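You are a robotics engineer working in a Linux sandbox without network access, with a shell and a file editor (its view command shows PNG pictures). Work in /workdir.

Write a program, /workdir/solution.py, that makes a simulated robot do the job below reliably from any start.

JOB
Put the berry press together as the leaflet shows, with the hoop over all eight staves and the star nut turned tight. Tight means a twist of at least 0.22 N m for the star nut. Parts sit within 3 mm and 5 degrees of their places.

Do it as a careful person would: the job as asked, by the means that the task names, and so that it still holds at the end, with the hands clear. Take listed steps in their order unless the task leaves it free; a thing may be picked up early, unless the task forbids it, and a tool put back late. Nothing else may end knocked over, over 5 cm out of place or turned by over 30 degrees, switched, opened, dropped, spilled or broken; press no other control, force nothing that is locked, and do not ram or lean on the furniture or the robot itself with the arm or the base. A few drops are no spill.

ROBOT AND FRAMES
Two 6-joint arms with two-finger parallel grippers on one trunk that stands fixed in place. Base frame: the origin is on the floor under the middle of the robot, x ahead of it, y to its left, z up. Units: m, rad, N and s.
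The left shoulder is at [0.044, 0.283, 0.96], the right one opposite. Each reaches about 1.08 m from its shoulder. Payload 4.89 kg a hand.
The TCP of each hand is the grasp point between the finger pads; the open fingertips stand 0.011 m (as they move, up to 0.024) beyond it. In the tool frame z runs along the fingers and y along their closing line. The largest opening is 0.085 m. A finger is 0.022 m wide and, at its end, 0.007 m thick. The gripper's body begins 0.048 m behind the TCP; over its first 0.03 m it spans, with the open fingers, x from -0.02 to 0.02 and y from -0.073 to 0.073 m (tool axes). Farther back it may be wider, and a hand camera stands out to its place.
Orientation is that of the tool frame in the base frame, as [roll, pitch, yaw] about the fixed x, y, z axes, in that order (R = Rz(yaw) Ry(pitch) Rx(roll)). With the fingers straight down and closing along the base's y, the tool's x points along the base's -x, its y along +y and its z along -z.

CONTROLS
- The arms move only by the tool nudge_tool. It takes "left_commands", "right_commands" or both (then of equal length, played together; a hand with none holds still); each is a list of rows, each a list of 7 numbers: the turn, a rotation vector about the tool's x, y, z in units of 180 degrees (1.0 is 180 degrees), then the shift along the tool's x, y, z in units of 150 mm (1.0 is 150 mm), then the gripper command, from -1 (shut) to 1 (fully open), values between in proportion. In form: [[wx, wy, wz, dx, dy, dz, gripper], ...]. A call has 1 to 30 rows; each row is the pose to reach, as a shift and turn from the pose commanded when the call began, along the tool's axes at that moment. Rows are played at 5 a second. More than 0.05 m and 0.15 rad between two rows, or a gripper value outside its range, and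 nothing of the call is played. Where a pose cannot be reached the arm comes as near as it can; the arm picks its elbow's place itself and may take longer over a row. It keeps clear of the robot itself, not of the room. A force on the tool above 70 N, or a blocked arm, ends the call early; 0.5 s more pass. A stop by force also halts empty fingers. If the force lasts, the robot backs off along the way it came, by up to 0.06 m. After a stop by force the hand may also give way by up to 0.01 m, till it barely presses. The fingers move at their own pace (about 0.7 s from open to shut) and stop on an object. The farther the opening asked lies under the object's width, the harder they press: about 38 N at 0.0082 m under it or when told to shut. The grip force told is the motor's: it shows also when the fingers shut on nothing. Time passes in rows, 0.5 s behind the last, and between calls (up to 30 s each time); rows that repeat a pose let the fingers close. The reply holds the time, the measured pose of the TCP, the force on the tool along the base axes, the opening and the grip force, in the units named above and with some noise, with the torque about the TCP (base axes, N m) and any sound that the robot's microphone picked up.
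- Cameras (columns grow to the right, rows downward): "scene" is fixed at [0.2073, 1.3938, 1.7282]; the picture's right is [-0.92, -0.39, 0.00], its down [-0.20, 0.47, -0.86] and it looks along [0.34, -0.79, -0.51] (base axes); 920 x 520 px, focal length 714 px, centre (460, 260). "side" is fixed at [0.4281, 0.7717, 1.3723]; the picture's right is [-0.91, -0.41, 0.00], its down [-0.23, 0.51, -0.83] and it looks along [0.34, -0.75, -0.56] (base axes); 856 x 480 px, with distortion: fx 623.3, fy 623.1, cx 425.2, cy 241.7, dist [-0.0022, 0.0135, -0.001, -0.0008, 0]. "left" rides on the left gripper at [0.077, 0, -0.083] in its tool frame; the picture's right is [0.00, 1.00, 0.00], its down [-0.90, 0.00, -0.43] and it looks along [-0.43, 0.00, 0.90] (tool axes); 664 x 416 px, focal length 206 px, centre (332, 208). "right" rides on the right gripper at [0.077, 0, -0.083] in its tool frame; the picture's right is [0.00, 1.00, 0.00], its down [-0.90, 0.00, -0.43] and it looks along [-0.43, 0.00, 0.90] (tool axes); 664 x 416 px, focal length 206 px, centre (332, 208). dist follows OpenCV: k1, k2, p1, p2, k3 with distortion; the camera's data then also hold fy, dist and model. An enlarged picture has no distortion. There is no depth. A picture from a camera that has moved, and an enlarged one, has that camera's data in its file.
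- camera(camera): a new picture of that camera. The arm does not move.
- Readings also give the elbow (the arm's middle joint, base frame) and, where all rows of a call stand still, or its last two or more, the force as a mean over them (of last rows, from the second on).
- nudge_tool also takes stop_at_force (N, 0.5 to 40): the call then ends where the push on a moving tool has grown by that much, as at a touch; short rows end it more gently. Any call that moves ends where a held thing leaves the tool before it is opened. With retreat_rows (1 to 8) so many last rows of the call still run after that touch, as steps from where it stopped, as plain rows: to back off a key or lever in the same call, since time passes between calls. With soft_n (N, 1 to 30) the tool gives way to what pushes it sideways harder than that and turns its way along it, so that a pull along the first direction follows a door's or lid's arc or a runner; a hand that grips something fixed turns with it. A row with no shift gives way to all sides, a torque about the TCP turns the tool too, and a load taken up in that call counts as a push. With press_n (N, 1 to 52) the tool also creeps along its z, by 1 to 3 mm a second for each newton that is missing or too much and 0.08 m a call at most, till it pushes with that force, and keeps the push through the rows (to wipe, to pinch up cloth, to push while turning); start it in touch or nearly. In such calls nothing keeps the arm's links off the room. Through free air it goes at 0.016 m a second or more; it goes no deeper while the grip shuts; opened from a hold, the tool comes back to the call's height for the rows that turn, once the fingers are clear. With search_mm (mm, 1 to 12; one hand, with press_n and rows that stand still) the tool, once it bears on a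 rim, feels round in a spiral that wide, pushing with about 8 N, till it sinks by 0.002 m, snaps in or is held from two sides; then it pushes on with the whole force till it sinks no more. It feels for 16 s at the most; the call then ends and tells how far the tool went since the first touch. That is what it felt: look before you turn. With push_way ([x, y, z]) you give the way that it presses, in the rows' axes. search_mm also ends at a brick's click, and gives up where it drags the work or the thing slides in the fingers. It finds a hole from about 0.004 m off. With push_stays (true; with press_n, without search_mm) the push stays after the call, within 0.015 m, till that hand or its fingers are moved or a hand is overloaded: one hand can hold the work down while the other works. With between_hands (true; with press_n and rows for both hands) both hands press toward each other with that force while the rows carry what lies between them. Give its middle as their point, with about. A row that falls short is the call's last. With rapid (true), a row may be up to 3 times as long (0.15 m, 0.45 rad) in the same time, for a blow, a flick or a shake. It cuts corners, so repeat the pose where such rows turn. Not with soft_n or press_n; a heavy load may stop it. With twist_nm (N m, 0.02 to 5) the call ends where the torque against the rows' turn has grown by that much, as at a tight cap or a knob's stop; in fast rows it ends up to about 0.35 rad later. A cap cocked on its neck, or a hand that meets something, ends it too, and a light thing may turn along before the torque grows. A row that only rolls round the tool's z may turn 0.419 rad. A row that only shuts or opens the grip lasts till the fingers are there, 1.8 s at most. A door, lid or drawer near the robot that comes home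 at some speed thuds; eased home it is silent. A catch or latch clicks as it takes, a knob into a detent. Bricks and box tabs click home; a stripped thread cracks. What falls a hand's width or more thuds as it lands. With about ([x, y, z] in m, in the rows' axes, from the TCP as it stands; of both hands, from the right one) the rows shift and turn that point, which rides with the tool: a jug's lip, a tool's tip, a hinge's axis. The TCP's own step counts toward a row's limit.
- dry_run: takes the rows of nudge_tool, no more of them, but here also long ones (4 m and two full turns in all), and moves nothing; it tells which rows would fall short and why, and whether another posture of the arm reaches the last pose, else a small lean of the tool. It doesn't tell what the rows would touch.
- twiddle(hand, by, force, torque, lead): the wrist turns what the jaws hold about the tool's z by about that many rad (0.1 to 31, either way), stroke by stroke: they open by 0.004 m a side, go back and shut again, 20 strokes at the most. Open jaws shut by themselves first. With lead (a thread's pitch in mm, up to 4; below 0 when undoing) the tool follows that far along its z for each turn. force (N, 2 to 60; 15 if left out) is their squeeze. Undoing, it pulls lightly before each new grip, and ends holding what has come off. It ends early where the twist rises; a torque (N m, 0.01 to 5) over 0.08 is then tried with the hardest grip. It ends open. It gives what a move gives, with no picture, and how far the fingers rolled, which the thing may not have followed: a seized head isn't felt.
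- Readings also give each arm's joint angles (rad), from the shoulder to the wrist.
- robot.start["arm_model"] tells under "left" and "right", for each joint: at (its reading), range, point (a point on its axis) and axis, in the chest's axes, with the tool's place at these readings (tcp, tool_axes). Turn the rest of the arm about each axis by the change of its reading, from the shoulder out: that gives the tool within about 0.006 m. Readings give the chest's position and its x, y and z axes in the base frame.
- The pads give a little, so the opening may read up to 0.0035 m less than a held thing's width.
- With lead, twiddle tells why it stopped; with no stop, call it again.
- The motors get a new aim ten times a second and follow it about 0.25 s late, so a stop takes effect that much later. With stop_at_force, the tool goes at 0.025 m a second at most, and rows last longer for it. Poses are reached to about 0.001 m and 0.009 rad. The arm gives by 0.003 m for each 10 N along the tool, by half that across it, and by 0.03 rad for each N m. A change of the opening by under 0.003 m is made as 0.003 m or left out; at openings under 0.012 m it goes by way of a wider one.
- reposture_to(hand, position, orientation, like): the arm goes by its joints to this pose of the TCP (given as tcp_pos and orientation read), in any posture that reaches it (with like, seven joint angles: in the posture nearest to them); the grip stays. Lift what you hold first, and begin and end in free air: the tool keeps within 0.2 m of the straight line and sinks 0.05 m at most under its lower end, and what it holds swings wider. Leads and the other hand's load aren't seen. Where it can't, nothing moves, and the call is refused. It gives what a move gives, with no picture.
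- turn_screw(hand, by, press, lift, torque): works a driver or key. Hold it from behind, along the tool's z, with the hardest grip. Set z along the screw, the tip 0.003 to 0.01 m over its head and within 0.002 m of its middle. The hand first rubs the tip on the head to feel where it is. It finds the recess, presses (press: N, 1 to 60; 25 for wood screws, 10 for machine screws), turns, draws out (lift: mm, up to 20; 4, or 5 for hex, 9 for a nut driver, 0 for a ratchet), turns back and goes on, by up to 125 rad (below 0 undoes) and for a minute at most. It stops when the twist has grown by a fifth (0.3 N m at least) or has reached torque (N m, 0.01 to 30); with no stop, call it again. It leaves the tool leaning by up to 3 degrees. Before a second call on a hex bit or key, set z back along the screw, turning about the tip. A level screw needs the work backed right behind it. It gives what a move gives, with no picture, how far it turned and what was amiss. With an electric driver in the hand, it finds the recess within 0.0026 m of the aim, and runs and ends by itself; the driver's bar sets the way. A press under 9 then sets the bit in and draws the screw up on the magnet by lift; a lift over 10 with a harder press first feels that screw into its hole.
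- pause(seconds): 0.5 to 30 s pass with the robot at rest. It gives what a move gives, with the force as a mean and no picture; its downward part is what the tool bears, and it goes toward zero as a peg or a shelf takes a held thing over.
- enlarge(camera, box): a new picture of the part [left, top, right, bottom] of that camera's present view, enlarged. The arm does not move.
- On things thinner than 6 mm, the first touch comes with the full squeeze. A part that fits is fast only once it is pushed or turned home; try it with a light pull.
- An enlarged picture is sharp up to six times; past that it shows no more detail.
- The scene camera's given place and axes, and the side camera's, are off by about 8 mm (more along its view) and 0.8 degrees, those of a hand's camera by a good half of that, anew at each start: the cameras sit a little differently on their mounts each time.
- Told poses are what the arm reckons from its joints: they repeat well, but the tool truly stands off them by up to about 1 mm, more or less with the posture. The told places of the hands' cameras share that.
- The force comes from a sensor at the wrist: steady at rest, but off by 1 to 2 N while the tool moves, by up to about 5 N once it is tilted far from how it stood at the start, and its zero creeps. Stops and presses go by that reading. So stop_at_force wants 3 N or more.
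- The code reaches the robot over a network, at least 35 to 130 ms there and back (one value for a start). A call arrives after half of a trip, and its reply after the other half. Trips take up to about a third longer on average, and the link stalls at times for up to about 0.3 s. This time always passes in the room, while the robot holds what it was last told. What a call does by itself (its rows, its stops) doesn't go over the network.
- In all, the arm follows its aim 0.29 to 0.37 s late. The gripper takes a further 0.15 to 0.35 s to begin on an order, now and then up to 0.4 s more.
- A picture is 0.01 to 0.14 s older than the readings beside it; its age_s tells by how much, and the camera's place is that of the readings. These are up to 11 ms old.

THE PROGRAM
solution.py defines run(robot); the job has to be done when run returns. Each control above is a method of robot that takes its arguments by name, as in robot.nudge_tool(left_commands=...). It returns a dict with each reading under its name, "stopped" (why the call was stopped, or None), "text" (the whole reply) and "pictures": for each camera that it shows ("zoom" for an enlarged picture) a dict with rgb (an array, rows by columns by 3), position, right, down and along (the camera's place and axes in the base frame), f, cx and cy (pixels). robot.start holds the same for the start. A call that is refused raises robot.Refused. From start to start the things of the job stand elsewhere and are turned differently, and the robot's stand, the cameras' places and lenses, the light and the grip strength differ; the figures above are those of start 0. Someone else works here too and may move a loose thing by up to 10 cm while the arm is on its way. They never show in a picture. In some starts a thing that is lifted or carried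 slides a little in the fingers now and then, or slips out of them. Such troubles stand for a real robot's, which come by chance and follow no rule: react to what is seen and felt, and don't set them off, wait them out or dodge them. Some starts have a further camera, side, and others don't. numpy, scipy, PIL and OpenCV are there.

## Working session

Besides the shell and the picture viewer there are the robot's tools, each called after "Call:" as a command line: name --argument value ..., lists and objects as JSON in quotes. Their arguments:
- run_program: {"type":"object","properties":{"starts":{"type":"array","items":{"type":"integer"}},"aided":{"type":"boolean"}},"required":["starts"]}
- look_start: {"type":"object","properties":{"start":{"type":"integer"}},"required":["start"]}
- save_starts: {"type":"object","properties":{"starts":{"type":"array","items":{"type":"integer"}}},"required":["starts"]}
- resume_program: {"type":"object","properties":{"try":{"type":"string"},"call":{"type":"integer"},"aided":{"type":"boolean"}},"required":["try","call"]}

Start 0 reads:
time: 0.0
left_tcp_pos: [0.5987, 0.223, 1.0553]
left_orientation: [-3.141, -0.001, 3.141]
left_force: [0.0, 0.0, 0.0]
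left_ft_torque: [0.0, 0.0, 0.0]
left_grip_width: 0.0851
left_gripper_force: 0.0
left_joint angles: [0.113, 0.176, 0.0, 1.602, 1.777, 1.569, 0.113]
left_elbow: [0.133, 0.4048, 1.3778]
right_tcp_pos: [0.5066, -0.2398, 1.0321]
right_orientation: [-3.142, 0.0, -3.141]
right_force: [0.0, 0.0, 0.0]
right_ft_torque: [0.0, 0.0, 0.0]
right_grip_width: 0.0851
right_gripper_force: 0.1
right_joint angles: [0.101, -0.031, 0.0, 1.888, 1.855, 1.571, 0.101]
right_elbow: [0.0461, -0.4141, 1.3849]
chest position: [0.0001, 0.0001, 0.9598]
chest axes: [[1.0, 0.0, 0.0], [0.0, 1.0, 0.0], [0.0, 0.0, 1.0]]
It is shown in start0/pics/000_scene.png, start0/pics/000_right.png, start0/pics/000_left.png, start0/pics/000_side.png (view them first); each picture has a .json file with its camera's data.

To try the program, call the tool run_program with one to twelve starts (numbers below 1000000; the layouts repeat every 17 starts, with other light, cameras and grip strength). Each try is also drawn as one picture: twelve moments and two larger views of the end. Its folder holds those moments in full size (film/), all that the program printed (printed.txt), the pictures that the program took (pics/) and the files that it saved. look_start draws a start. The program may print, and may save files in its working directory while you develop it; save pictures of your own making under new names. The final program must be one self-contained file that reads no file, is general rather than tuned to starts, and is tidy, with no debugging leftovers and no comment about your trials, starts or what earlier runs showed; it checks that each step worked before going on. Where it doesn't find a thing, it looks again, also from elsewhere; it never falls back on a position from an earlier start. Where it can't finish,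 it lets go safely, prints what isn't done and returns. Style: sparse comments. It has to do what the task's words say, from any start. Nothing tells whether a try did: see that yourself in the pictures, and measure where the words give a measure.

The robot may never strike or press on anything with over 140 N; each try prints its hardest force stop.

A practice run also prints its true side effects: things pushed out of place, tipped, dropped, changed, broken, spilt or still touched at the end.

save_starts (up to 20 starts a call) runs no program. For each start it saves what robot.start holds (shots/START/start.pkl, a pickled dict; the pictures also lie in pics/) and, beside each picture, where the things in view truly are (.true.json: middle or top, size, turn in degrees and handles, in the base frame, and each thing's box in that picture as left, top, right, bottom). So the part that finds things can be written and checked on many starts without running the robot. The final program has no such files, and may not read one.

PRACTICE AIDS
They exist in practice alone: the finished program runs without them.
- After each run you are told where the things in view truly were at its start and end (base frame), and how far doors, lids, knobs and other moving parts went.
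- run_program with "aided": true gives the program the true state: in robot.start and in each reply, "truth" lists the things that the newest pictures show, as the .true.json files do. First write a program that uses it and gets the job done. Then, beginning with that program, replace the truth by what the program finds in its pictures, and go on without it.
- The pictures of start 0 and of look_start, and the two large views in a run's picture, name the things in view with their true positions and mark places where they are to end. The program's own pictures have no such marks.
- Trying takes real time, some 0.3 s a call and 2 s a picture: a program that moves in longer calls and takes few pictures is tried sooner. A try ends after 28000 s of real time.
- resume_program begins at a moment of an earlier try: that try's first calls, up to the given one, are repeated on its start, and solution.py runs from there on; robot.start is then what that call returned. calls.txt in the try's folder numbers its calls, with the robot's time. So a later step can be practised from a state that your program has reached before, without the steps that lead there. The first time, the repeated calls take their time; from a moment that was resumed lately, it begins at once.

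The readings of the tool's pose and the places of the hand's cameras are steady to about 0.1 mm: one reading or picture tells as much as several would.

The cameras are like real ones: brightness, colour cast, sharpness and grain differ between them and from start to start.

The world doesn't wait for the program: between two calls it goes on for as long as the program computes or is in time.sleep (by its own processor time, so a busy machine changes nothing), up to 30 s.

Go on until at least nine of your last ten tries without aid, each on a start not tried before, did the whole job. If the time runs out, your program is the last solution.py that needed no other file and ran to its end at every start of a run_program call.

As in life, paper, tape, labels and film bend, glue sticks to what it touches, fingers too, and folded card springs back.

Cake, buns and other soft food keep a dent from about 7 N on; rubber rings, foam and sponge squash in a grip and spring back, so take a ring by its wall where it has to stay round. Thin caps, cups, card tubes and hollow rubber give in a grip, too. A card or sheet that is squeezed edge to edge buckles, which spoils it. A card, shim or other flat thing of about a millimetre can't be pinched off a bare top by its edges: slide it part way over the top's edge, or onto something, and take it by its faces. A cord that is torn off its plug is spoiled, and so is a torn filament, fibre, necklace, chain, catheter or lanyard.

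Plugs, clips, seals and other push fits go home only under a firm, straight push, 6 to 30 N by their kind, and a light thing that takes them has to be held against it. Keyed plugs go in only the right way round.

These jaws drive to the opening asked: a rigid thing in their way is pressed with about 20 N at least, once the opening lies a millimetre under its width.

```bash
cd /workdir; ls -laR . | head -50; cat start0/pics/*.json; nproc; free -g; python3 -V
```

```text
.:
total 16
drwxr-xr-x  4 agent agent 4096 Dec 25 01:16 .
drwxr-xr-x 22 root  root  4096 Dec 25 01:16 ..
drwxr-xr-x  2 agent agent 4096 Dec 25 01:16 pics
drwxr-xr-x  3 agent agent 4096 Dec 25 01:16 start0

./pics:
total 8
drwxr-xr-x 2 agent agent 4096 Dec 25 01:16 .
drwxr-xr-x 4 agent agent 4096 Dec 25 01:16 ..

./start0:
total 12
drwxr-xr-x 3 agent agent 4096 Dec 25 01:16 .
drwxr-xr-x 4 agent agent 4096 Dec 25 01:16 ..
drwxr-xr-x 2 agent agent 4096 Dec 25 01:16 pics

./start0/pics:
total 1888
drwxr-xr-x 2 agent agent   4096 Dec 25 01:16 .
drwxr-xr-x 3 agent agent   4096 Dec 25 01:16 ..
-rw-r--r-- 1 agent agent    191 Jan  1  1970 000_left.json
-rw-r--r-- 1 agent agent 390038 Jan  1  1970 000_left.png
-rw-r--r-- 1 agent agent    196 Jan  1  1970 000_right.json
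-rw-r--r-- 1 agent agent 387345 Jan  1  1970 000_right.png
-rw-r--r-- 1 agent agent    199 Jan  1  1970 000_scene.json
-rw-r--r-- 1 agent agent 641613 Jan  1  1970 000_scene.png
-rw-r--r-- 1 agent agent    277 Jan  1  1970 000_side.json
-rw-r--r-- 1 agent agent 481852 Jan  1  1970 000_side.png
{"position": [0.522, 0.225, 1.1383], "right": [0.0009, 1.0, 0.0003], "down": [0.9033, -0.001, 0.429], "along": [0.429, -0.0001, -0.9033], "f": 206.3, "cx": 332.0, "cy": 208.0, "age_s": 0.067}{"position": [0.4296, -0.2398, 1.1159], "right": [0.0009, 1.0, 0.0015], "down": [0.9028, -0.0014, 0.4301], "along": [0.4301, 0.0009, -0.9028], "f": 206.3, "cx": 332.0, "cy": 208.0, "age_s": 0.092}{"position": [0.2073, 1.3938, 1.7282], "right": [-0.9201, -0.3916, 0.0], "down": [-0.2006, 0.4712, -0.8589], "along": [0.3364, -0.7903, -0.5121], "f": 714.3, "cx": 460.0, "cy": 260.0, "age_s": 0.073}{"position": [0.4281, 0.7717, 1.3723], "right": [-0.9114, -0.4115, 0.0], "down": [-0.2317, 0.5131, -0.8265], "along": [0.3401, -0.7533, -0.563], "f": 623.3, "cx": 425.2, "cy": 241.7, "fy": 623.1, "dist": [-0.0022, 0.0135, -0.001, -0.0008, 0], "model": "radial", "age_s": 0.079}2
               total        used        free      shared  buff/cache   available
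Mem:               3           0           3           0           0           3
Swap:              0           0           0
Python 3.13.15
```

View /workdir/start0/pics/000_scene.png

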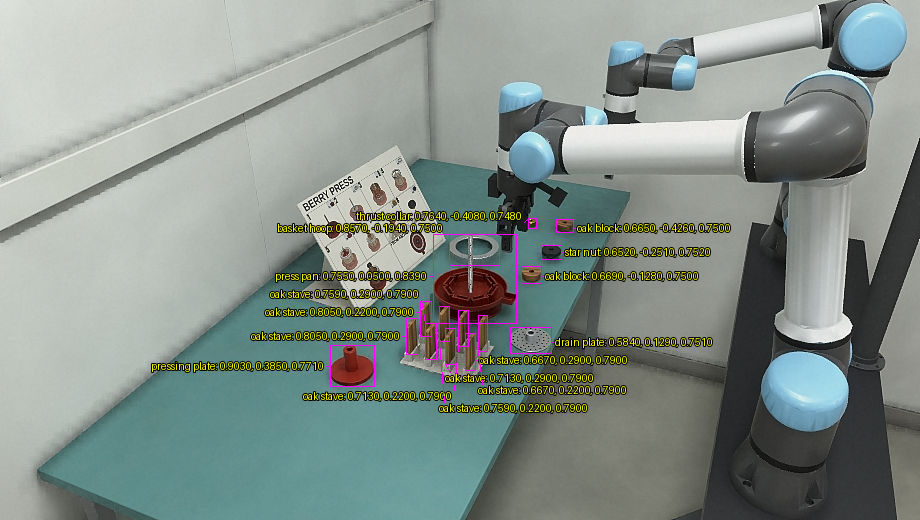

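View /workdir/start0/pics/000_side.png

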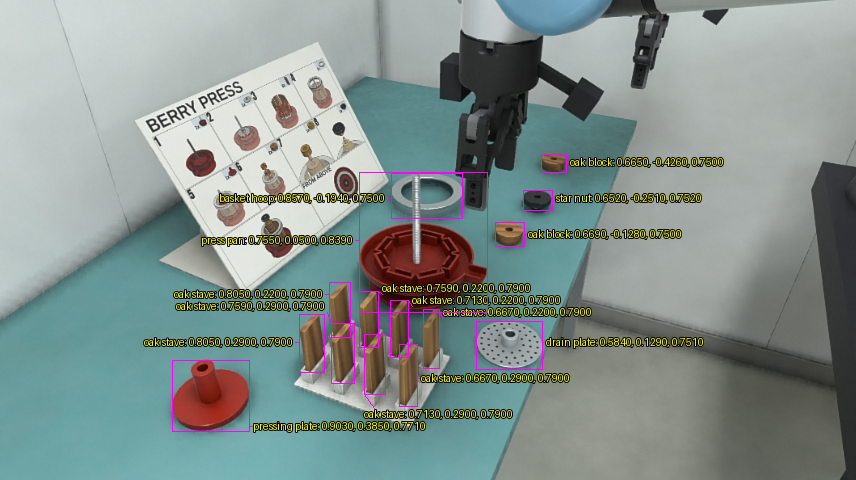

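View /workdir/start0/pics/000_left.png

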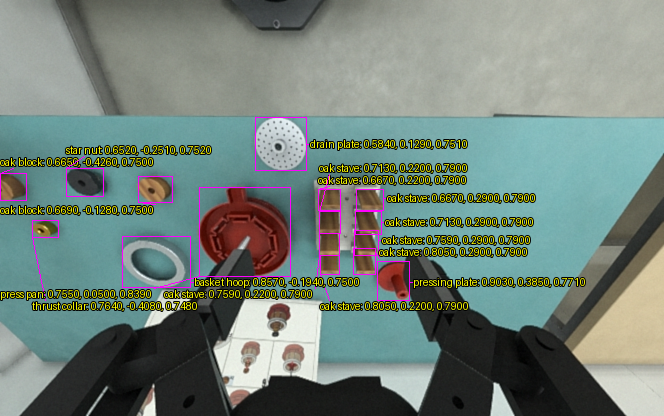

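View /workdir/start0/pics/000_right.png

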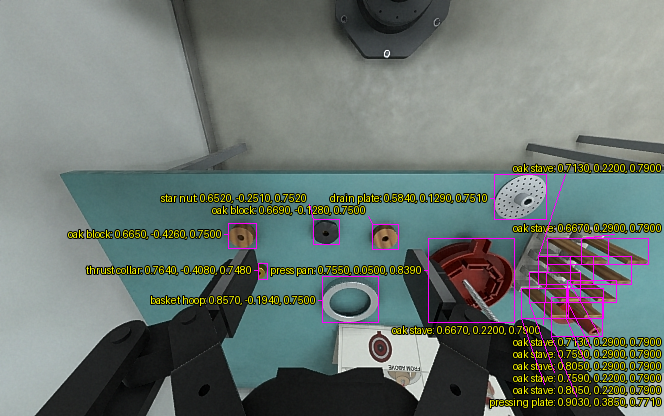

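Call:
save_starts --starts '[0,1,2,3,4,5,6,7,8,9,10,11,12,13,14,15,16]'

```text
shots/0: start.pkl, pics/000_scene.true.json, pics/000_right.true.json, pics/000_left.true.json, pics/000_side.true.json
shots/1: start.pkl, pics/000_scene.true.json, pics/000_right.true.json, pics/000_left.true.json, pics/000_side.true.json
shots/2: start.pkl, pics/000_scene.true.json, pics/000_right.true.json, pics/000_left.true.json, pics/000_side.true.json
shots/3: start.pkl, pics/000_scene.true.json, pics/000_right.true.json, pics/000_left.true.json, pics/000_side.true.json
shots/4: start.pkl, pics/000_scene.true.json, pics/000_right.true.json, pics/000_left.true.json, pics/000_side.true.json
shots/5: start.pkl, pics/000_scene.true.json, pics/000_right.true.json, pics/000_left.true.json, pics/000_side.true.json
shots/6: start.pkl, pics/000_scene.true.json, pics/000_right.true.json, pics/000_left.true.json, pics/000_side.true.json
shots/7: start.pkl, pics/000_scene.true.json, pics/000_right.true.json, pics/000_left.true.json, pics/000_side.true.json
shots/8: start.pkl, pics/000_scene.true.json, pics/000_right.true.json, pics/000_left.true.json, pics/000_side.true.json
shots/9: start.pkl, pics/000_scene.true.json, pics/000_right.true.json, pics/000_left.true.json, pics/000_side.true.json
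shots/10: start.pkl, pics/000_scene.true.json, pics/000_right.true.json, pics/000_left.true.json, pics/000_side.true.json
shots/11: start.pkl, pics/000_scene.true.json, pics/000_right.true.json, pics/000_left.true.json, pics/000_side.true.json
shots/12: start.pkl, pics/000_scene.true.json, pics/000_right.true.json, pics/000_left.true.json, pics/000_side.true.json
shots/13: start.pkl, pics/000_scene.true.json, pics/000_right.true.json, pics/000_left.true.json, pics/000_side.true.json
shots/14: start.pkl, pics/000_scene.true.json, pics/000_right.true.json, pics/000_left.true.json, pics/000_side.true.json
shots/15: start.pkl, pics/000_scene.true.json, pics/000_right.true.json, pics/000_left.true.json, pics/000_side.true.json
shots/16: start.pkl, pics/000_scene.true.json, pics/000_right.true.json, pics/000_left.true.json, pics/000_side.true.json
```

```bash
cd /workdir; cat > solution.py <<'E'
import pickle
from PIL import Image
def run(robot):
    print({k:v for k,v in robot.start.items() if k!='pictures'})
    for cam,box in (('side',[130,40,400,300]),('side',[130,60,270,200]),('side',[250,40,390,180]),('side',[190,150,330,290]),('side',[260,110,400,250]),('side',[350,160,500,320]),('side',[280,270,460,430]),('side',[470,140,600,260]),('side',[470,310,550,380]),('side',[160,350,260,440]),('side',[380,160,480,230])):
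        r=robot.enlarge(camera=cam,box=box)
        print(r['text'], {k:(v if k!='rgb' else v.shape) for k,v in r['pictures']['zoom'].items()})
E
```

```text
(no output)
```

Call:
run_program --starts '[0]' --aided true

```text
start 0: the program ran to its end; ended at 2 s after 11 calls; force stops 0; side effects: none; picture: runs/002_start0/film.png
truly, at the start (base frame, m): oak stave middle [0.667, 0.29, 0.79], turned -90.0 degrees; oak stave middle [0.713, 0.29, 0.79], turned -90.0 degrees; oak stave middle [0.759, 0.29, 0.79], turned -90.0 degrees; oak stave middle [0.805, 0.29, 0.79], turned -90.0 degrees; oak stave middle [0.667, 0.22, 0.79], turned -90.0 degrees; oak stave middle [0.713, 0.22, 0.79], turned -90.0 degrees; oak stave middle [0.759, 0.22, 0.79], turned -90.0 degrees; oak stave middle [0.805, 0.22, 0.79], turned -90.0 degrees; drain plate middle [0.584, 0.129, 0.751], turned 10.0 degrees; basket hoop middle [0.857, -0.194, 0.75], turned -98.0 degrees; pressing plate middle [0.903, 0.385, 0.771], turned -136.0 degrees; oak block middle [0.669, -0.128, 0.75], turned 21.0 degrees; oak block middle [0.665, -0.426, 0.75], turned 178.0 degrees; thrust collar middle [0.764, -0.408, 0.748], turned 79.0 degrees; star nut middle [0.652, -0.251, 0.752], turned -138.0 degrees; press pan middle [0.755, 0.05, 0.839], turned -90.0 degrees
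truly, at the end (base frame, m): oak stave middle [0.667, 0.29, 0.79], turned -90.0 degrees; oak stave middle [0.713, 0.29, 0.79], turned -90.0 degrees; oak stave middle [0.759, 0.29, 0.79], turned -90.0 degrees; oak stave middle [0.805, 0.29, 0.79], turned -90.0 degrees; oak stave middle [0.667, 0.22, 0.79], turned -90.0 degrees; oak stave middle [0.713, 0.22, 0.79], turned -90.0 degrees; oak stave middle [0.759, 0.22, 0.79], turned -90.0 degrees; oak stave middle [0.805, 0.22, 0.79], turned -90.0 degrees; drain plate middle [0.584, 0.129, 0.751], turned 10.0 degrees; basket hoop middle [0.857, -0.194, 0.75], turned -98.0 degrees; pressing plate middle [0.903, 0.385, 0.771], turned -136.0 degrees; oak block middle [0.669, -0.128, 0.75], turned 21.0 degrees; oak block middle [0.665, -0.426, 0.75], turned 178.0 degrees; thrust collar middle [0.764, -0.408, 0.748], turned 79.0 degrees; star nut middle [0.652, -0.251, 0.752], turned -138.0 degrees; press pan middle [0.755, 0.05, 0.839], turned -90.0 degrees
: 2133.5, 'cx': 787.5, 'cy': 690.0, 'age_s': 0.082, 'rgb': (479, 856, 3)}
3.42 times; it has an f, cx and cy of its own {'position': array([0.4281, 0.7717, 1.3723]), 'right': array([-0.9114, -0.4115,  0.    ]), 'down': array([-0.2317,  0.5131, -0.8265]), 'along': array([ 0.3401, -0.7533, -0.563 ]), 'f': 2132.3, 'cx': 992.7, 'cy': 313.5, 'age_s': 0.079, 'rgb': (479, 856, 3)}
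3.42 times; it has an f, cx and cy of its own {'position': array([0.4281, 0.7717, 1.3723]), 'right': array([-0.9114, -0.4115,  0.    ]), 'down': array([-0.2317,  0.5131, -0.8265]), 'along': array([ 0.3401, -0.7533, -0.563 ]), 'f': 2133.5, 'cx': 753.5, 'cy': 450.5, 'age_s': 0.076, 'rgb': (479, 856, 3)}
2.99 times; it has an f, cx and cy of its own {'position': array([0.4281, 0.7717, 1.3723]), 'right': array([-0.9114, -0.4115,  0.    ]), 'down': array([-0.2317,  0.5131, -0.8265]), 'along': array([ 0.3401, -0.7533, -0.563 ]), 'f': 1865.4, 'cx': 428.4, 'cy': 244.6, 'age_s': 0.073, 'rgb': (479, 856, 3)}
2.99 times; it has an f, cx and cy of its own {'position': array([0.4281, 0.7717, 1.3723]), 'right': array([-0.9114, -0.4115,  0.    ]), 'down': array([-0.2317,  0.5131, -0.8265]), 'along': array([ 0.3401, -0.7533, -0.563 ]), 'f': 1863.6, 'cx': 592.7, 'cy': -84.8, 'age_s': 0.09, 'rgb': (479, 856, 3)}
3.99 times; it has an f, cx and cy of its own {'position': array([0.4281, 0.7717, 1.3723]), 'right': array([-0.9114, -0.4115,  0.    ]), 'down': array([-0.2317,  0.5131, -0.8265]), 'along': array([ 0.3401, -0.7533, -0.563 ]), 'f': 2488.1, 'cx': -10.7, 'cy': 405.8, 'age_s': 0.087, 'rgb': (479, 856, 3)}
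6.83 times; it has an f, cx and cy of its own {'position': array([0.4281, 0.7717, 1.3723]), 'right': array([-0.9114, -0.4115,  0.    ]), 'down': array([-0.2317,  0.5131, -0.8265]), 'along': array([ 0.3401, -0.7533, -0.563 ]), 'f': 4254.6, 'cx': -151.6, 'cy': -466.5, 'age_s': 0.084, 'rgb': (479, 856, 3)}
5.32 times; it has an f, cx and cy of its own {'position': array([0.4281, 0.7717, 1.3723]), 'right': array([-0.9114, -0.4115,  0.    ]), 'down': array([-0.2317,  0.5131, -0.8265]), 'along': array([ 0.3401, -0.7533, -0.563 ]), 'f': 3312.9, 'cx': 1571.1, 'cy': -576.2, 'age_s': 0.08, 'rgb': (479, 856, 3)}
6.84 times; it has an f, cx and cy of its own {'position': array([0.4281, 0.7717, 1.3723]), 'right': array([-0.9114, -0.4115,  0.    ]), 'down': array([-0.2317,  0.5131, -0.8265]), 'along': array([ 0.3401, -0.7533, -0.563 ]), 'f': 4264.4, 'cx': 395.0, 'cy': 559.1, 'age_s': 0.077, 'rgb': (479, 856, 3)}
```

```bash
cd /workdir; ls runs/* runs/*/pics; cat runs/002_start0/printed.txt | head -c 9000; echo; cat shots/0/pics/000_left.true.json; ls shots/*/pics | head -40
```

```text
runs/002_start0:
calls.txt
film
film.png
pics
printed.txt
solution.py

runs/002_start0/pics:
000_left.json
000_left.png
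000_right.json
000_right.png
000_scene.json
000_scene.png
000_side.json
000_side.png
001_zoom.json
001_zoom.png
002_zoom.json
002_zoom.png
003_zoom.json
003_zoom.png
004_zoom.json
004_zoom.png
005_zoom.json
005_zoom.png
006_zoom.json
006_zoom.png
007_zoom.json
007_zoom.png
008_zoom.json
008_zoom.png
009_zoom.json
009_zoom.png
010_zoom.json
010_zoom.png
011_zoom.json
011_zoom.png
{'stopped': None, 'text': 'time: 0.0\nleft_tcp_pos: [0.5987, 0.223, 1.0553]\nleft_orientation: [-3.141, -0.001, 3.141]\nleft_force: [0.0, 0.0, 0.0]\nleft_ft_torque: [0.0, 0.0, 0.0]\nleft_grip_width: 0.0851\nleft_gripper_force: 0.0\nleft_joint angles: [0.113, 0.176, 0.0, 1.602, 1.777, 1.569, 0.113]\nleft_elbow: [0.133, 0.4048, 1.3778]\nright_tcp_pos: [0.5066, -0.2398, 1.0321]\nright_orientation: [-3.142, 0.0, -3.141]\nright_force: [0.0, 0.0, 0.0]\nright_ft_torque: [0.0, 0.0, 0.0]\nright_grip_width: 0.0851\nright_gripper_force: 0.1\nright_joint angles: [0.101, -0.031, 0.0, 1.888, 1.855, 1.571, 0.101]\nright_elbow: [0.0461, -0.4141, 1.3849]\nchest position: [0.0001, 0.0001, 0.9598]\nchest axes: [[1.0, 0.0, 0.0], [0.0, 1.0, 0.0], [0.0, 0.0, 1.0]]', 'time': 0.0, 'left_tcp_pos': [0.5987, 0.223, 1.0553], 'left_orientation': [-3.141, -0.001, 3.141], 'left_force': [0.0, 0.0, 0.0], 'left_ft_torque': [0.0, 0.0, 0.0], 'left_grip_width': 0.0851, 'left_gripper_force': 0.0, 'left_joint angles': [0.113, 0.176, 0.0, 1.602, 1.777, 1.569, 0.113], 'left_elbow': [0.133, 0.4048, 1.3778], 'right_tcp_pos': [0.5066, -0.2398, 1.0321], 'right_orientation': [-3.142, 0.0, -3.141], 'right_force': [0.0, 0.0, 0.0], 'right_ft_torque': [0.0, 0.0, 0.0], 'right_grip_width': 0.0851, 'right_gripper_force': 0.1, 'right_joint angles': [0.101, -0.031, 0.0, 1.888, 1.855, 1.571, 0.101], 'right_elbow': [0.0461, -0.4141, 1.3849], 'chest position':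 [0.0001, 0.0001, 0.9598], 'chest axes': [[1.0, 0.0, 0.0], [0.0, 1.0, 0.0], [0.0, 0.0, 1.0]], 'truth': [{'name': 'oak stave', 'centre': [0.667, 0.29, 0.79], 'size': [0.036, 0.008, 0.09], 'yaw': -90.0, 'tilt': 0, 'foot_top_z': [0.745, 0.835]}, {'name': 'oak stave', 'centre': [0.713, 0.29, 0.79], 'size': [0.036, 0.008, 0.09], 'yaw': -90.0, 'tilt': 0, 'foot_top_z': [0.745, 0.835]}, {'name': 'oak stave', 'centre': [0.759, 0.29, 0.79], 'size': [0.036, 0.008, 0.09], 'yaw': -90.0, 'tilt': 0, 'foot_top_z': [0.745, 0.835]}, {'name': 'oak stave', 'centre': [0.805, 0.29, 0.79], 'size': [0.036, 0.008, 0.09], 'yaw': -90.0, 'tilt': 0, 'foot_top_z': [0.745, 0.835]}, {'name': 'oak stave', 'centre': [0.667, 0.22, 0.79], 'size': [0.036, 0.008, 0.09], 'yaw': -90.0, 'tilt': 0, 'foot_top_z': [0.745, 0.835]}, {'name': 'oak stave', 'centre': [0.713, 0.22, 0.79], 'size': [0.036, 0.008, 0.09], 'yaw': -90.0, 'tilt': 0, 'foot_top_z': [0.745, 0.835]}, {'name': 'oak stave', 'centre': [0.759, 0.22, 0.79], 'size': [0.036, 0.008, 0.09], 'yaw': -90.0, 'tilt': 0, 'foot_top_z': [0.745, 0.835]}, {'name': 'oak stave', 'centre': [0.805, 0.22, 0.79], 'size': [0.036, 0.008, 0.09], 'yaw': -90.0, 'tilt': 0, 'foot_top_z': [0.745, 0.835]}, {'name': 'drain plate', 'centre': [0.584, 0.129, 0.751], 'size': [0.094, 0.094, 0.022], 'yaw': 10.0, 'tilt': 0, 'foot_top_z': [0.74, 0.762], 'handles': [[0.584, 0.129, 0.754]]}, {'name': 'basket hoop', 'centre': [0.857, -0.194, 0.75], 'size': [0.139, 0.139, 0.02], 'yaw': -98.0, 'tilt': 0, 'foot_top_z': [0.74, 0.76]}, {'name': 'pressing plate', 'centre': [0.903, 0.385, 0.771], 'size': [0.094, 0.094, 0.062], 'yaw': -136.0, 'tilt': 0, 'foot_top_z': [0.74, 0.802], 'handles': [[0.903, 0.385, 0.788]]}, {'name': 'oak block', 'centre': [0.669, -0.128, 0.75], 'size': [0.05, 0.05, 0.02],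 'yaw': 21.0, 'tilt': 0, 'foot_top_z': [0.74, 0.76]}, {'name': 'oak block', 'centre': [0.665, -0.426, 0.75], 'size': [0.05, 0.05, 0.02], 'yaw': 178.0, 'tilt': 0, 'foot_top_z': [0.74, 0.76]}, {'name': 'thrust collar', 'centre': [0.764, -0.408, 0.748], 'size': [0.034, 0.034, 0.016], 'yaw': 79.0, 'tilt': 0, 'foot_top_z': [0.74, 0.756]}, {'name': 'star nut', 'centre': [0.652, -0.251, 0.752], 'size': [0.054, 0.054, 0.024], 'yaw': -138.0, 'tilt': 0, 'foot_top_z': [0.74, 0.764]}, {'name': 'press pan', 'centre': [0.755, 0.05, 0.839], 'size': [0.179, 0.202, 0.198], 'yaw': -90.0, 'tilt': 0, 'foot_top_z': [0.74, 0.938]}], 'arm_model': {'left': {'at': [0.11397, 0.17628, 0.0, 1.60239, 1.77692, 1.56992, 0.11362], 'range': [[-2.96706, 2.96706], [-1.65806, 1.95477], [0.0, 0.0], [0.03491, 2.86234], [-1.15192, 4.76475], [-2.96706, 2.96706], [-3.05433, 3.05433]], 'point': [[0.06, 0.42, 0.0], [0.0443, 0.2829, 0.0], [0.0443, 0.2829, 0.0], [0.1332, 0.4046, 0.4184], [0.5143, 0.3609, 0.3376], [0.4999, 0.2348, 0.3376], [0.599, 0.2233, 0.2374]], 'axis': [[0.0, 0.0, -1.0], [0.1138, 0.9935, 0.0], [0.0, 0.0, 0.0], [0.1138, 0.9935, 0.0], [-0.1138, -0.9935, 0.0], [0.9935, -0.1138, -0.0015], [0.0016, 0.0008, 1.0]], 'slides': [False, False, False, False, False, False, False], 'tcp': [0.5988, 0.2232, 0.0954], 'tool_axes': [[-1.0, 0.0003, 0.0016], [0.0003, 1.0, -0.0008], [-0.0016, -0.0008, -1.0]]}, 'right': {'at': [0.10123, -0.03176, 0.0, 1.8881, 1.85598, 1.57045, 0.10123], 'range': [[-2.96706, 2.96706], [-1.65806, 1.95477], [0.0, 0.0], [0.03491, 2.86234], [-1.15192, 4.76475], [-2.96706, 2.96706], [-3.05433, 3.05433]], 'point': [[0.06, -0.42, 0.0], [0.0461, -0.2827, 0.0], [0.0461, -0.2827, 0.0], [0.0459, -0.4144, 0.4248], [0.4201, -0.3764, 0.3144], [0.4072, -0.25, 0.3144], [0.5067, -0.2399, 0.2143]], 'axis':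 [[0.0, 0.0, 1.0], [-0.1011, 0.9949, 0.0], [0.0, 0.0, 0.0], [-0.1011, 0.9949, 0.0], [0.1011, -0.9949, 0.0], [-0.9949, -0.1011, 0.0004], [-0.0004, 0.0002, -1.0]], 'slides': [False, False, False, False, False, False, False], 'tcp': [0.5066, -0.2399, 0.0723], 'tool_axes': [[-1.0, 0.0, 0.0004], [0.0, 1.0, 0.0002], [-0.0004, 0.0002, -1.0]]}}}
1.84 times; it has an f, cx and cy of its own {'position': array([0.4281, 0.7717, 1.3723]), 'right': array([-0.9114, -0.4115,  0.    ]), 'down': array([-0.2317,  0.5131, -0.8265]), 'along': array([ 0.3401, -0.7533, -0.563 ]), 'f': 1148.6, 'cx': 722.7, 'cy': 371.4, 'age_s': 0.089, 'rgb': (479, 856, 3)}
3.42 times; it has an f, cx and cy of its own {'position': array([0.4281, 0.7717, 1.3723]), 'right': array([-0.9114, -0.4115,  0.    ]), 'down': array([-0.2317,  0.5131, -0.8265]), 'along': array([ 0.3401, -0.7533, -0.563 ]), 'f': 2133.5, 'cx': 1197.6, 'cy': 621.1, 'age_s': 0.086, 'rgb': (479, 856, 3)}
3.42 times; it has an f, cx and cy of its own {'position': array([0.4281, 0.7717, 1.3723]), 'right': array([-0.9114, -0.4115,  0.    ]), 'down': array([-0.2317,  0.5131, -0.8265]), 'along': array([ 0.3401, -0.7533, -0.563 ]), 'f': 2133.5, 'cx': 787.5, 'cy': 690.0, 'age_s': 0.082, 'rgb': (479, 856, 3)}
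3.42 times; it has an f, cx and cy of its own {'position': array([0.4281, 0.7717, 1.3723]), 'right': array([-0.9114, -0.4115,  0.    ]), 'down': array([-0.2317,  0.5131, -0.8265]), 'along': array([ 0.3401, -0.7533, -0.563 ]), 'f': 2132.3, 'cx': 992.7, 'cy': 313.5, 'age_s': 0.079, 'rgb': (479, 856, 3)}
3.42 times; it has an f, cx and cy of its own {'position': array([0.4281, 0.7717, 1.3723]), 'right': array([-0.9114, -0.4115,  0.    ]), 'down': array([-0.2317,  0.5131, -0.8265]), 'along': array([ 0.3401, -0.7533, -0.563 ]), 'f': 2133.5, 'cx': 753.5, 'cy': 450.5, 'age_s': 0.076, 'rgb': (479, 856, 3)}
2.99 times; it has an f, cx and cy of its own {'position': array([0.4281, 0.7717, 1.3723]), 'right': array([-0.9114, -0.4115,  0.    ]), 'down': array([-0.2317,  0.5131, -0.8265]), 'along': array([ 0.3401, -0.7533, -0.563 ]), 'f': 1865.4, 'cx': 428.4, 'cy': 244.6, 'age_s': 0.073, 'rgb': (479, 856, 3)}
2.99 times; it has an f, cx and cy of its own {'position': array([0.4281, 0.7717, 1.3723]), 'right': array([-0.9114, -0.4115,  0.    ]), 'down': array([-0.2317,  0.5131, -0.8265]), 'along': array([ 0.3401, -0.7533, -0.563 ]), 'f': 1863.6, 'cx': 592.7, 'cy': -84.8, 'age_s': 0.09, 'rgb': (479, 856, 3)}
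3.99 times; it has an f, cx and cy of its own {'position': array([0.4281, 0.7717, 1.3723]), 'right': array([-0.9114, -0.4115,  0.    ]), 'down': array([-0.2317,  0.5131, -0.8265]), 'along': array([ 0.3401, -0.7533, -0.563 ]), 'f': 2488.1, 'cx': -10.7, 'cy': 405.8, 'age_s': 0.087, 'rgb': (479, 856, 3)}
6.83 times; it has an f, cx and cy of its own {'position': array([0.4281, 0.7717, 1.3723]), 'right': array([-0.9114, -0.4115,  0.    ]), 'down': array([-0.2317,  0.5131, -0.8265]), 'along': array([ 0.3401, -0.7533, -0.563 ]), 'f': 4254.6, 'cx': -151.6, 'cy': -466.5, 'age_s': 0.084, 'rgb': (479, 856, 3)}
5.32 times; it has an f, cx and cy of its own {'position': array([0.4281, 0.7717, 1.3723]), 'right': array([-0.9114, -0.4115,  0.    ]), 'down': array([-0.2317,  0.5131, -0.8265]), 'along': array([ 0.3401, -0.7533, -0.563 ]), 'f': 3312.9, 'cx': 1571.1, 'cy': -576.2, 'age_s': 0.08, 'rgb': (479, 856, 3)}
6.84 times; it has an f, cx and cy of its own {'position': array([0.4281, 0.7717, 1.3723]), 'right': array([-0.9114, -0.4115,  0.    ]), 'down': array([-0.2317,  0.5131, -0.8265]), 'along': array([ 0.3401, -0.7533, -0.563 ]), 'f': 4264.4, 'cx': 395.0, 'cy': 559.1, 'age_s': 0.077, 'rgb': (479, 856, 3)}

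{"time_s": 0.0, "things": [{"name": "oak stave", "centre": [0.667, 0.29, 0.79], "size": [0.036, 0.008, 0.09], "yaw": -90.0, "tilt": 0, "foot_top_z": [0.745, 0.835], "box": [356, 189, 383, 210]}, {"name": "oak stave", "centre": [0.713, 0.29, 0.79], "size": [0.036, 0.008, 0.09], "yaw": -90.0, "tilt": 0, "foot_top_z": [0.745, 0.835], "box": [355, 211, 381, 234]}, {"name": "oak stave", "centre": [0.759, 0.29, 0.79], "size": [0.036, 0.008, 0.09], "yaw": -90.0, "tilt": 0, "foot_top_z": [0.745, 0.835], "box": [354, 230, 378, 255]}, {"name": "oak stave", "centre": [0.805, 0.29, 0.79], "size": [0.036, 0.008, 0.09], "yaw": -90.0, "tilt": 0, "foot_top_z": [0.745, 0.835], "box": [353, 248, 375, 274]}, {"name": "oak stave", "centre": [0.667, 0.22, 0.79], "size": [0.036, 0.008, 0.09], "yaw": -90.0, "tilt": 0, "foot_top_z": [0.745, 0.835], "box": [318, 189, 340, 210]}, {"name": "oak stave", "centre": [0.713, 0.22, 0.79], "size": [0.036, 0.008, 0.09], "yaw": -90.0, "tilt": 0, "foot_top_z": [0.745, 0.835], "box": [319, 211, 340, 233]}, {"name": "oak stave", "centre": [0.759, 0.22, 0.79], "size": [0.036, 0.008, 0.09], "yaw": -90.0, "tilt": 0, "foot_top_z": [0.745, 0.835], "box": [319, 233, 339, 255]}, {"name": "oak stave", "centre": [0.805, 0.22, 0.79], "size": [0.036, 0.008, 0.09], "yaw": -90.0, "tilt": 0, "foot_top_z": [0.745, 0.835], "box": [320, 255, 339, 274]}, {"name": "drain plate", "centre": [0.584, 0.129, 0.751], "size": [0.094, 0.094, 0.022], "yaw": 10.0, "tilt": 0, "foot_top_z": [0.74, 0.762], "handles": [[0.584, 0.129, 0.754]], "box": [255, 117, 306, 170]}, {"name": "basket hoop", "centre": [0.857, -0.194, 0.75], "size": [0.139, 0.139, 0.02], "yaw": -98.0, "tilt": 0, "foot_top_z": [0.74, 0.76], "box": [122, 236, 190, 287]}, {"name": "pressing plate", "centre": [0.903, 0.385, 0.771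], "size": [0.094, 0.094, 0.062], "yaw": -136.0, "tilt": 0, "foot_top_z": [0.74, 0.802], "handles": [[0.903, 0.385, 0.788]], "box": [377, 261, 409, 300]}, {"name": "oak block", "centre": [0.669, -0.128, 0.75], "size": [0.05, 0.05, 0.02], "yaw": 21.0, "tilt": 0, "foot_top_z": [0.74, 0.76], "box": [138, 176, 172, 202]}, {"name": "oak block", "centre": [0.665, -0.426, 0.75], "size": [0.05, 0.05, 0.02], "yaw": 178.0, "tilt": 0, "foot_top_z": [0.74, 0.76], "box": [0, 173, 26, 200]}, {"name": "thrust collar", "centre": [0.764, -0.408, 0.748], "size": [0.034, 0.034, 0.016], "yaw": 79.0, "tilt": 0, "foot_top_z": [0.74, 0.756], "box": [32, 220, 58, 237]}, {"name": "star nut", "centre": [0.652, -0.251, 0.752], "size": [0.054, 0.054, 0.024], "yaw": -138.0, "tilt": 0, "foot_top_z": [0.74, 0.764], "box": [66, 168, 103, 196]}, {"name": "press pan", "centre": [0.755, 0.05, 0.839], "size": [0.179, 0.202, 0.198], "yaw": -90.0, "tilt": 0, "foot_top_z": [0.74, 0.938], "box": [199, 187, 290, 276]}]}shots/0/pics:
000_left.json
000_left.png
000_left.true.json
000_right.json
000_right.png
000_right.true.json
000_scene.json
000_scene.png
000_scene.true.json
000_side.json
000_side.png
000_side.true.json

shots/1/pics:
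000_left.json
000_left.png
000_left.true.json
000_right.json
000_right.png
000_right.true.json
000_scene.json
000_scene.png
000_scene.true.json
000_side.json
000_side.png
000_side.true.json

shots/10/pics:
000_left.json
000_left.png
000_left.true.json
000_right.json
000_right.png
000_right.true.json
000_scene.json
000_scene.png
000_scene.true.json
000_side.json
000_side.png
```

```bash
cd /workdir; cat > mont.py <<'E'
import sys
from PIL import Image
def mont(files,out,cols=2,scale=1.0):
    ims=[Image.open(f).convert('RGB') if isinstance(f,str) else Image.fromarray(f) for f in files]
    w=int(max(i.width for i in ims)*scale);h=int(max(i.height for i in ims)*scale)
    rows=(len(ims)+cols-1)//cols
    M=Image.new('RGB',(w*cols,h*rows))
    for k,i in enumerate(ims):
        M.paste(i.resize((int(i.width*scale),int(i.height*scale)),Image.LANCZOS),((k%cols)*w,(k//cols)*h))
    M.save(out)
if __name__=='__main__':
    mont(sys.argv[4:],sys.argv[1],int(sys.argv[2]),float(sys.argv[3]))
E
P=runs/002_start0/pics; python3 mont.py /tmp/a.png 2 1 $P/002_zoom.png $P/003_zoom.png $P/004_zoom.png $P/005_zoom.png; python3 mont.py /tmp/b.png 2 1 $P/006_zoom.png $P/007_zoom.png $P/008_zoom.png $P/009_zoom.png $P/010_zoom.png $P/011_zoom.png
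```

```text
(no output)
```

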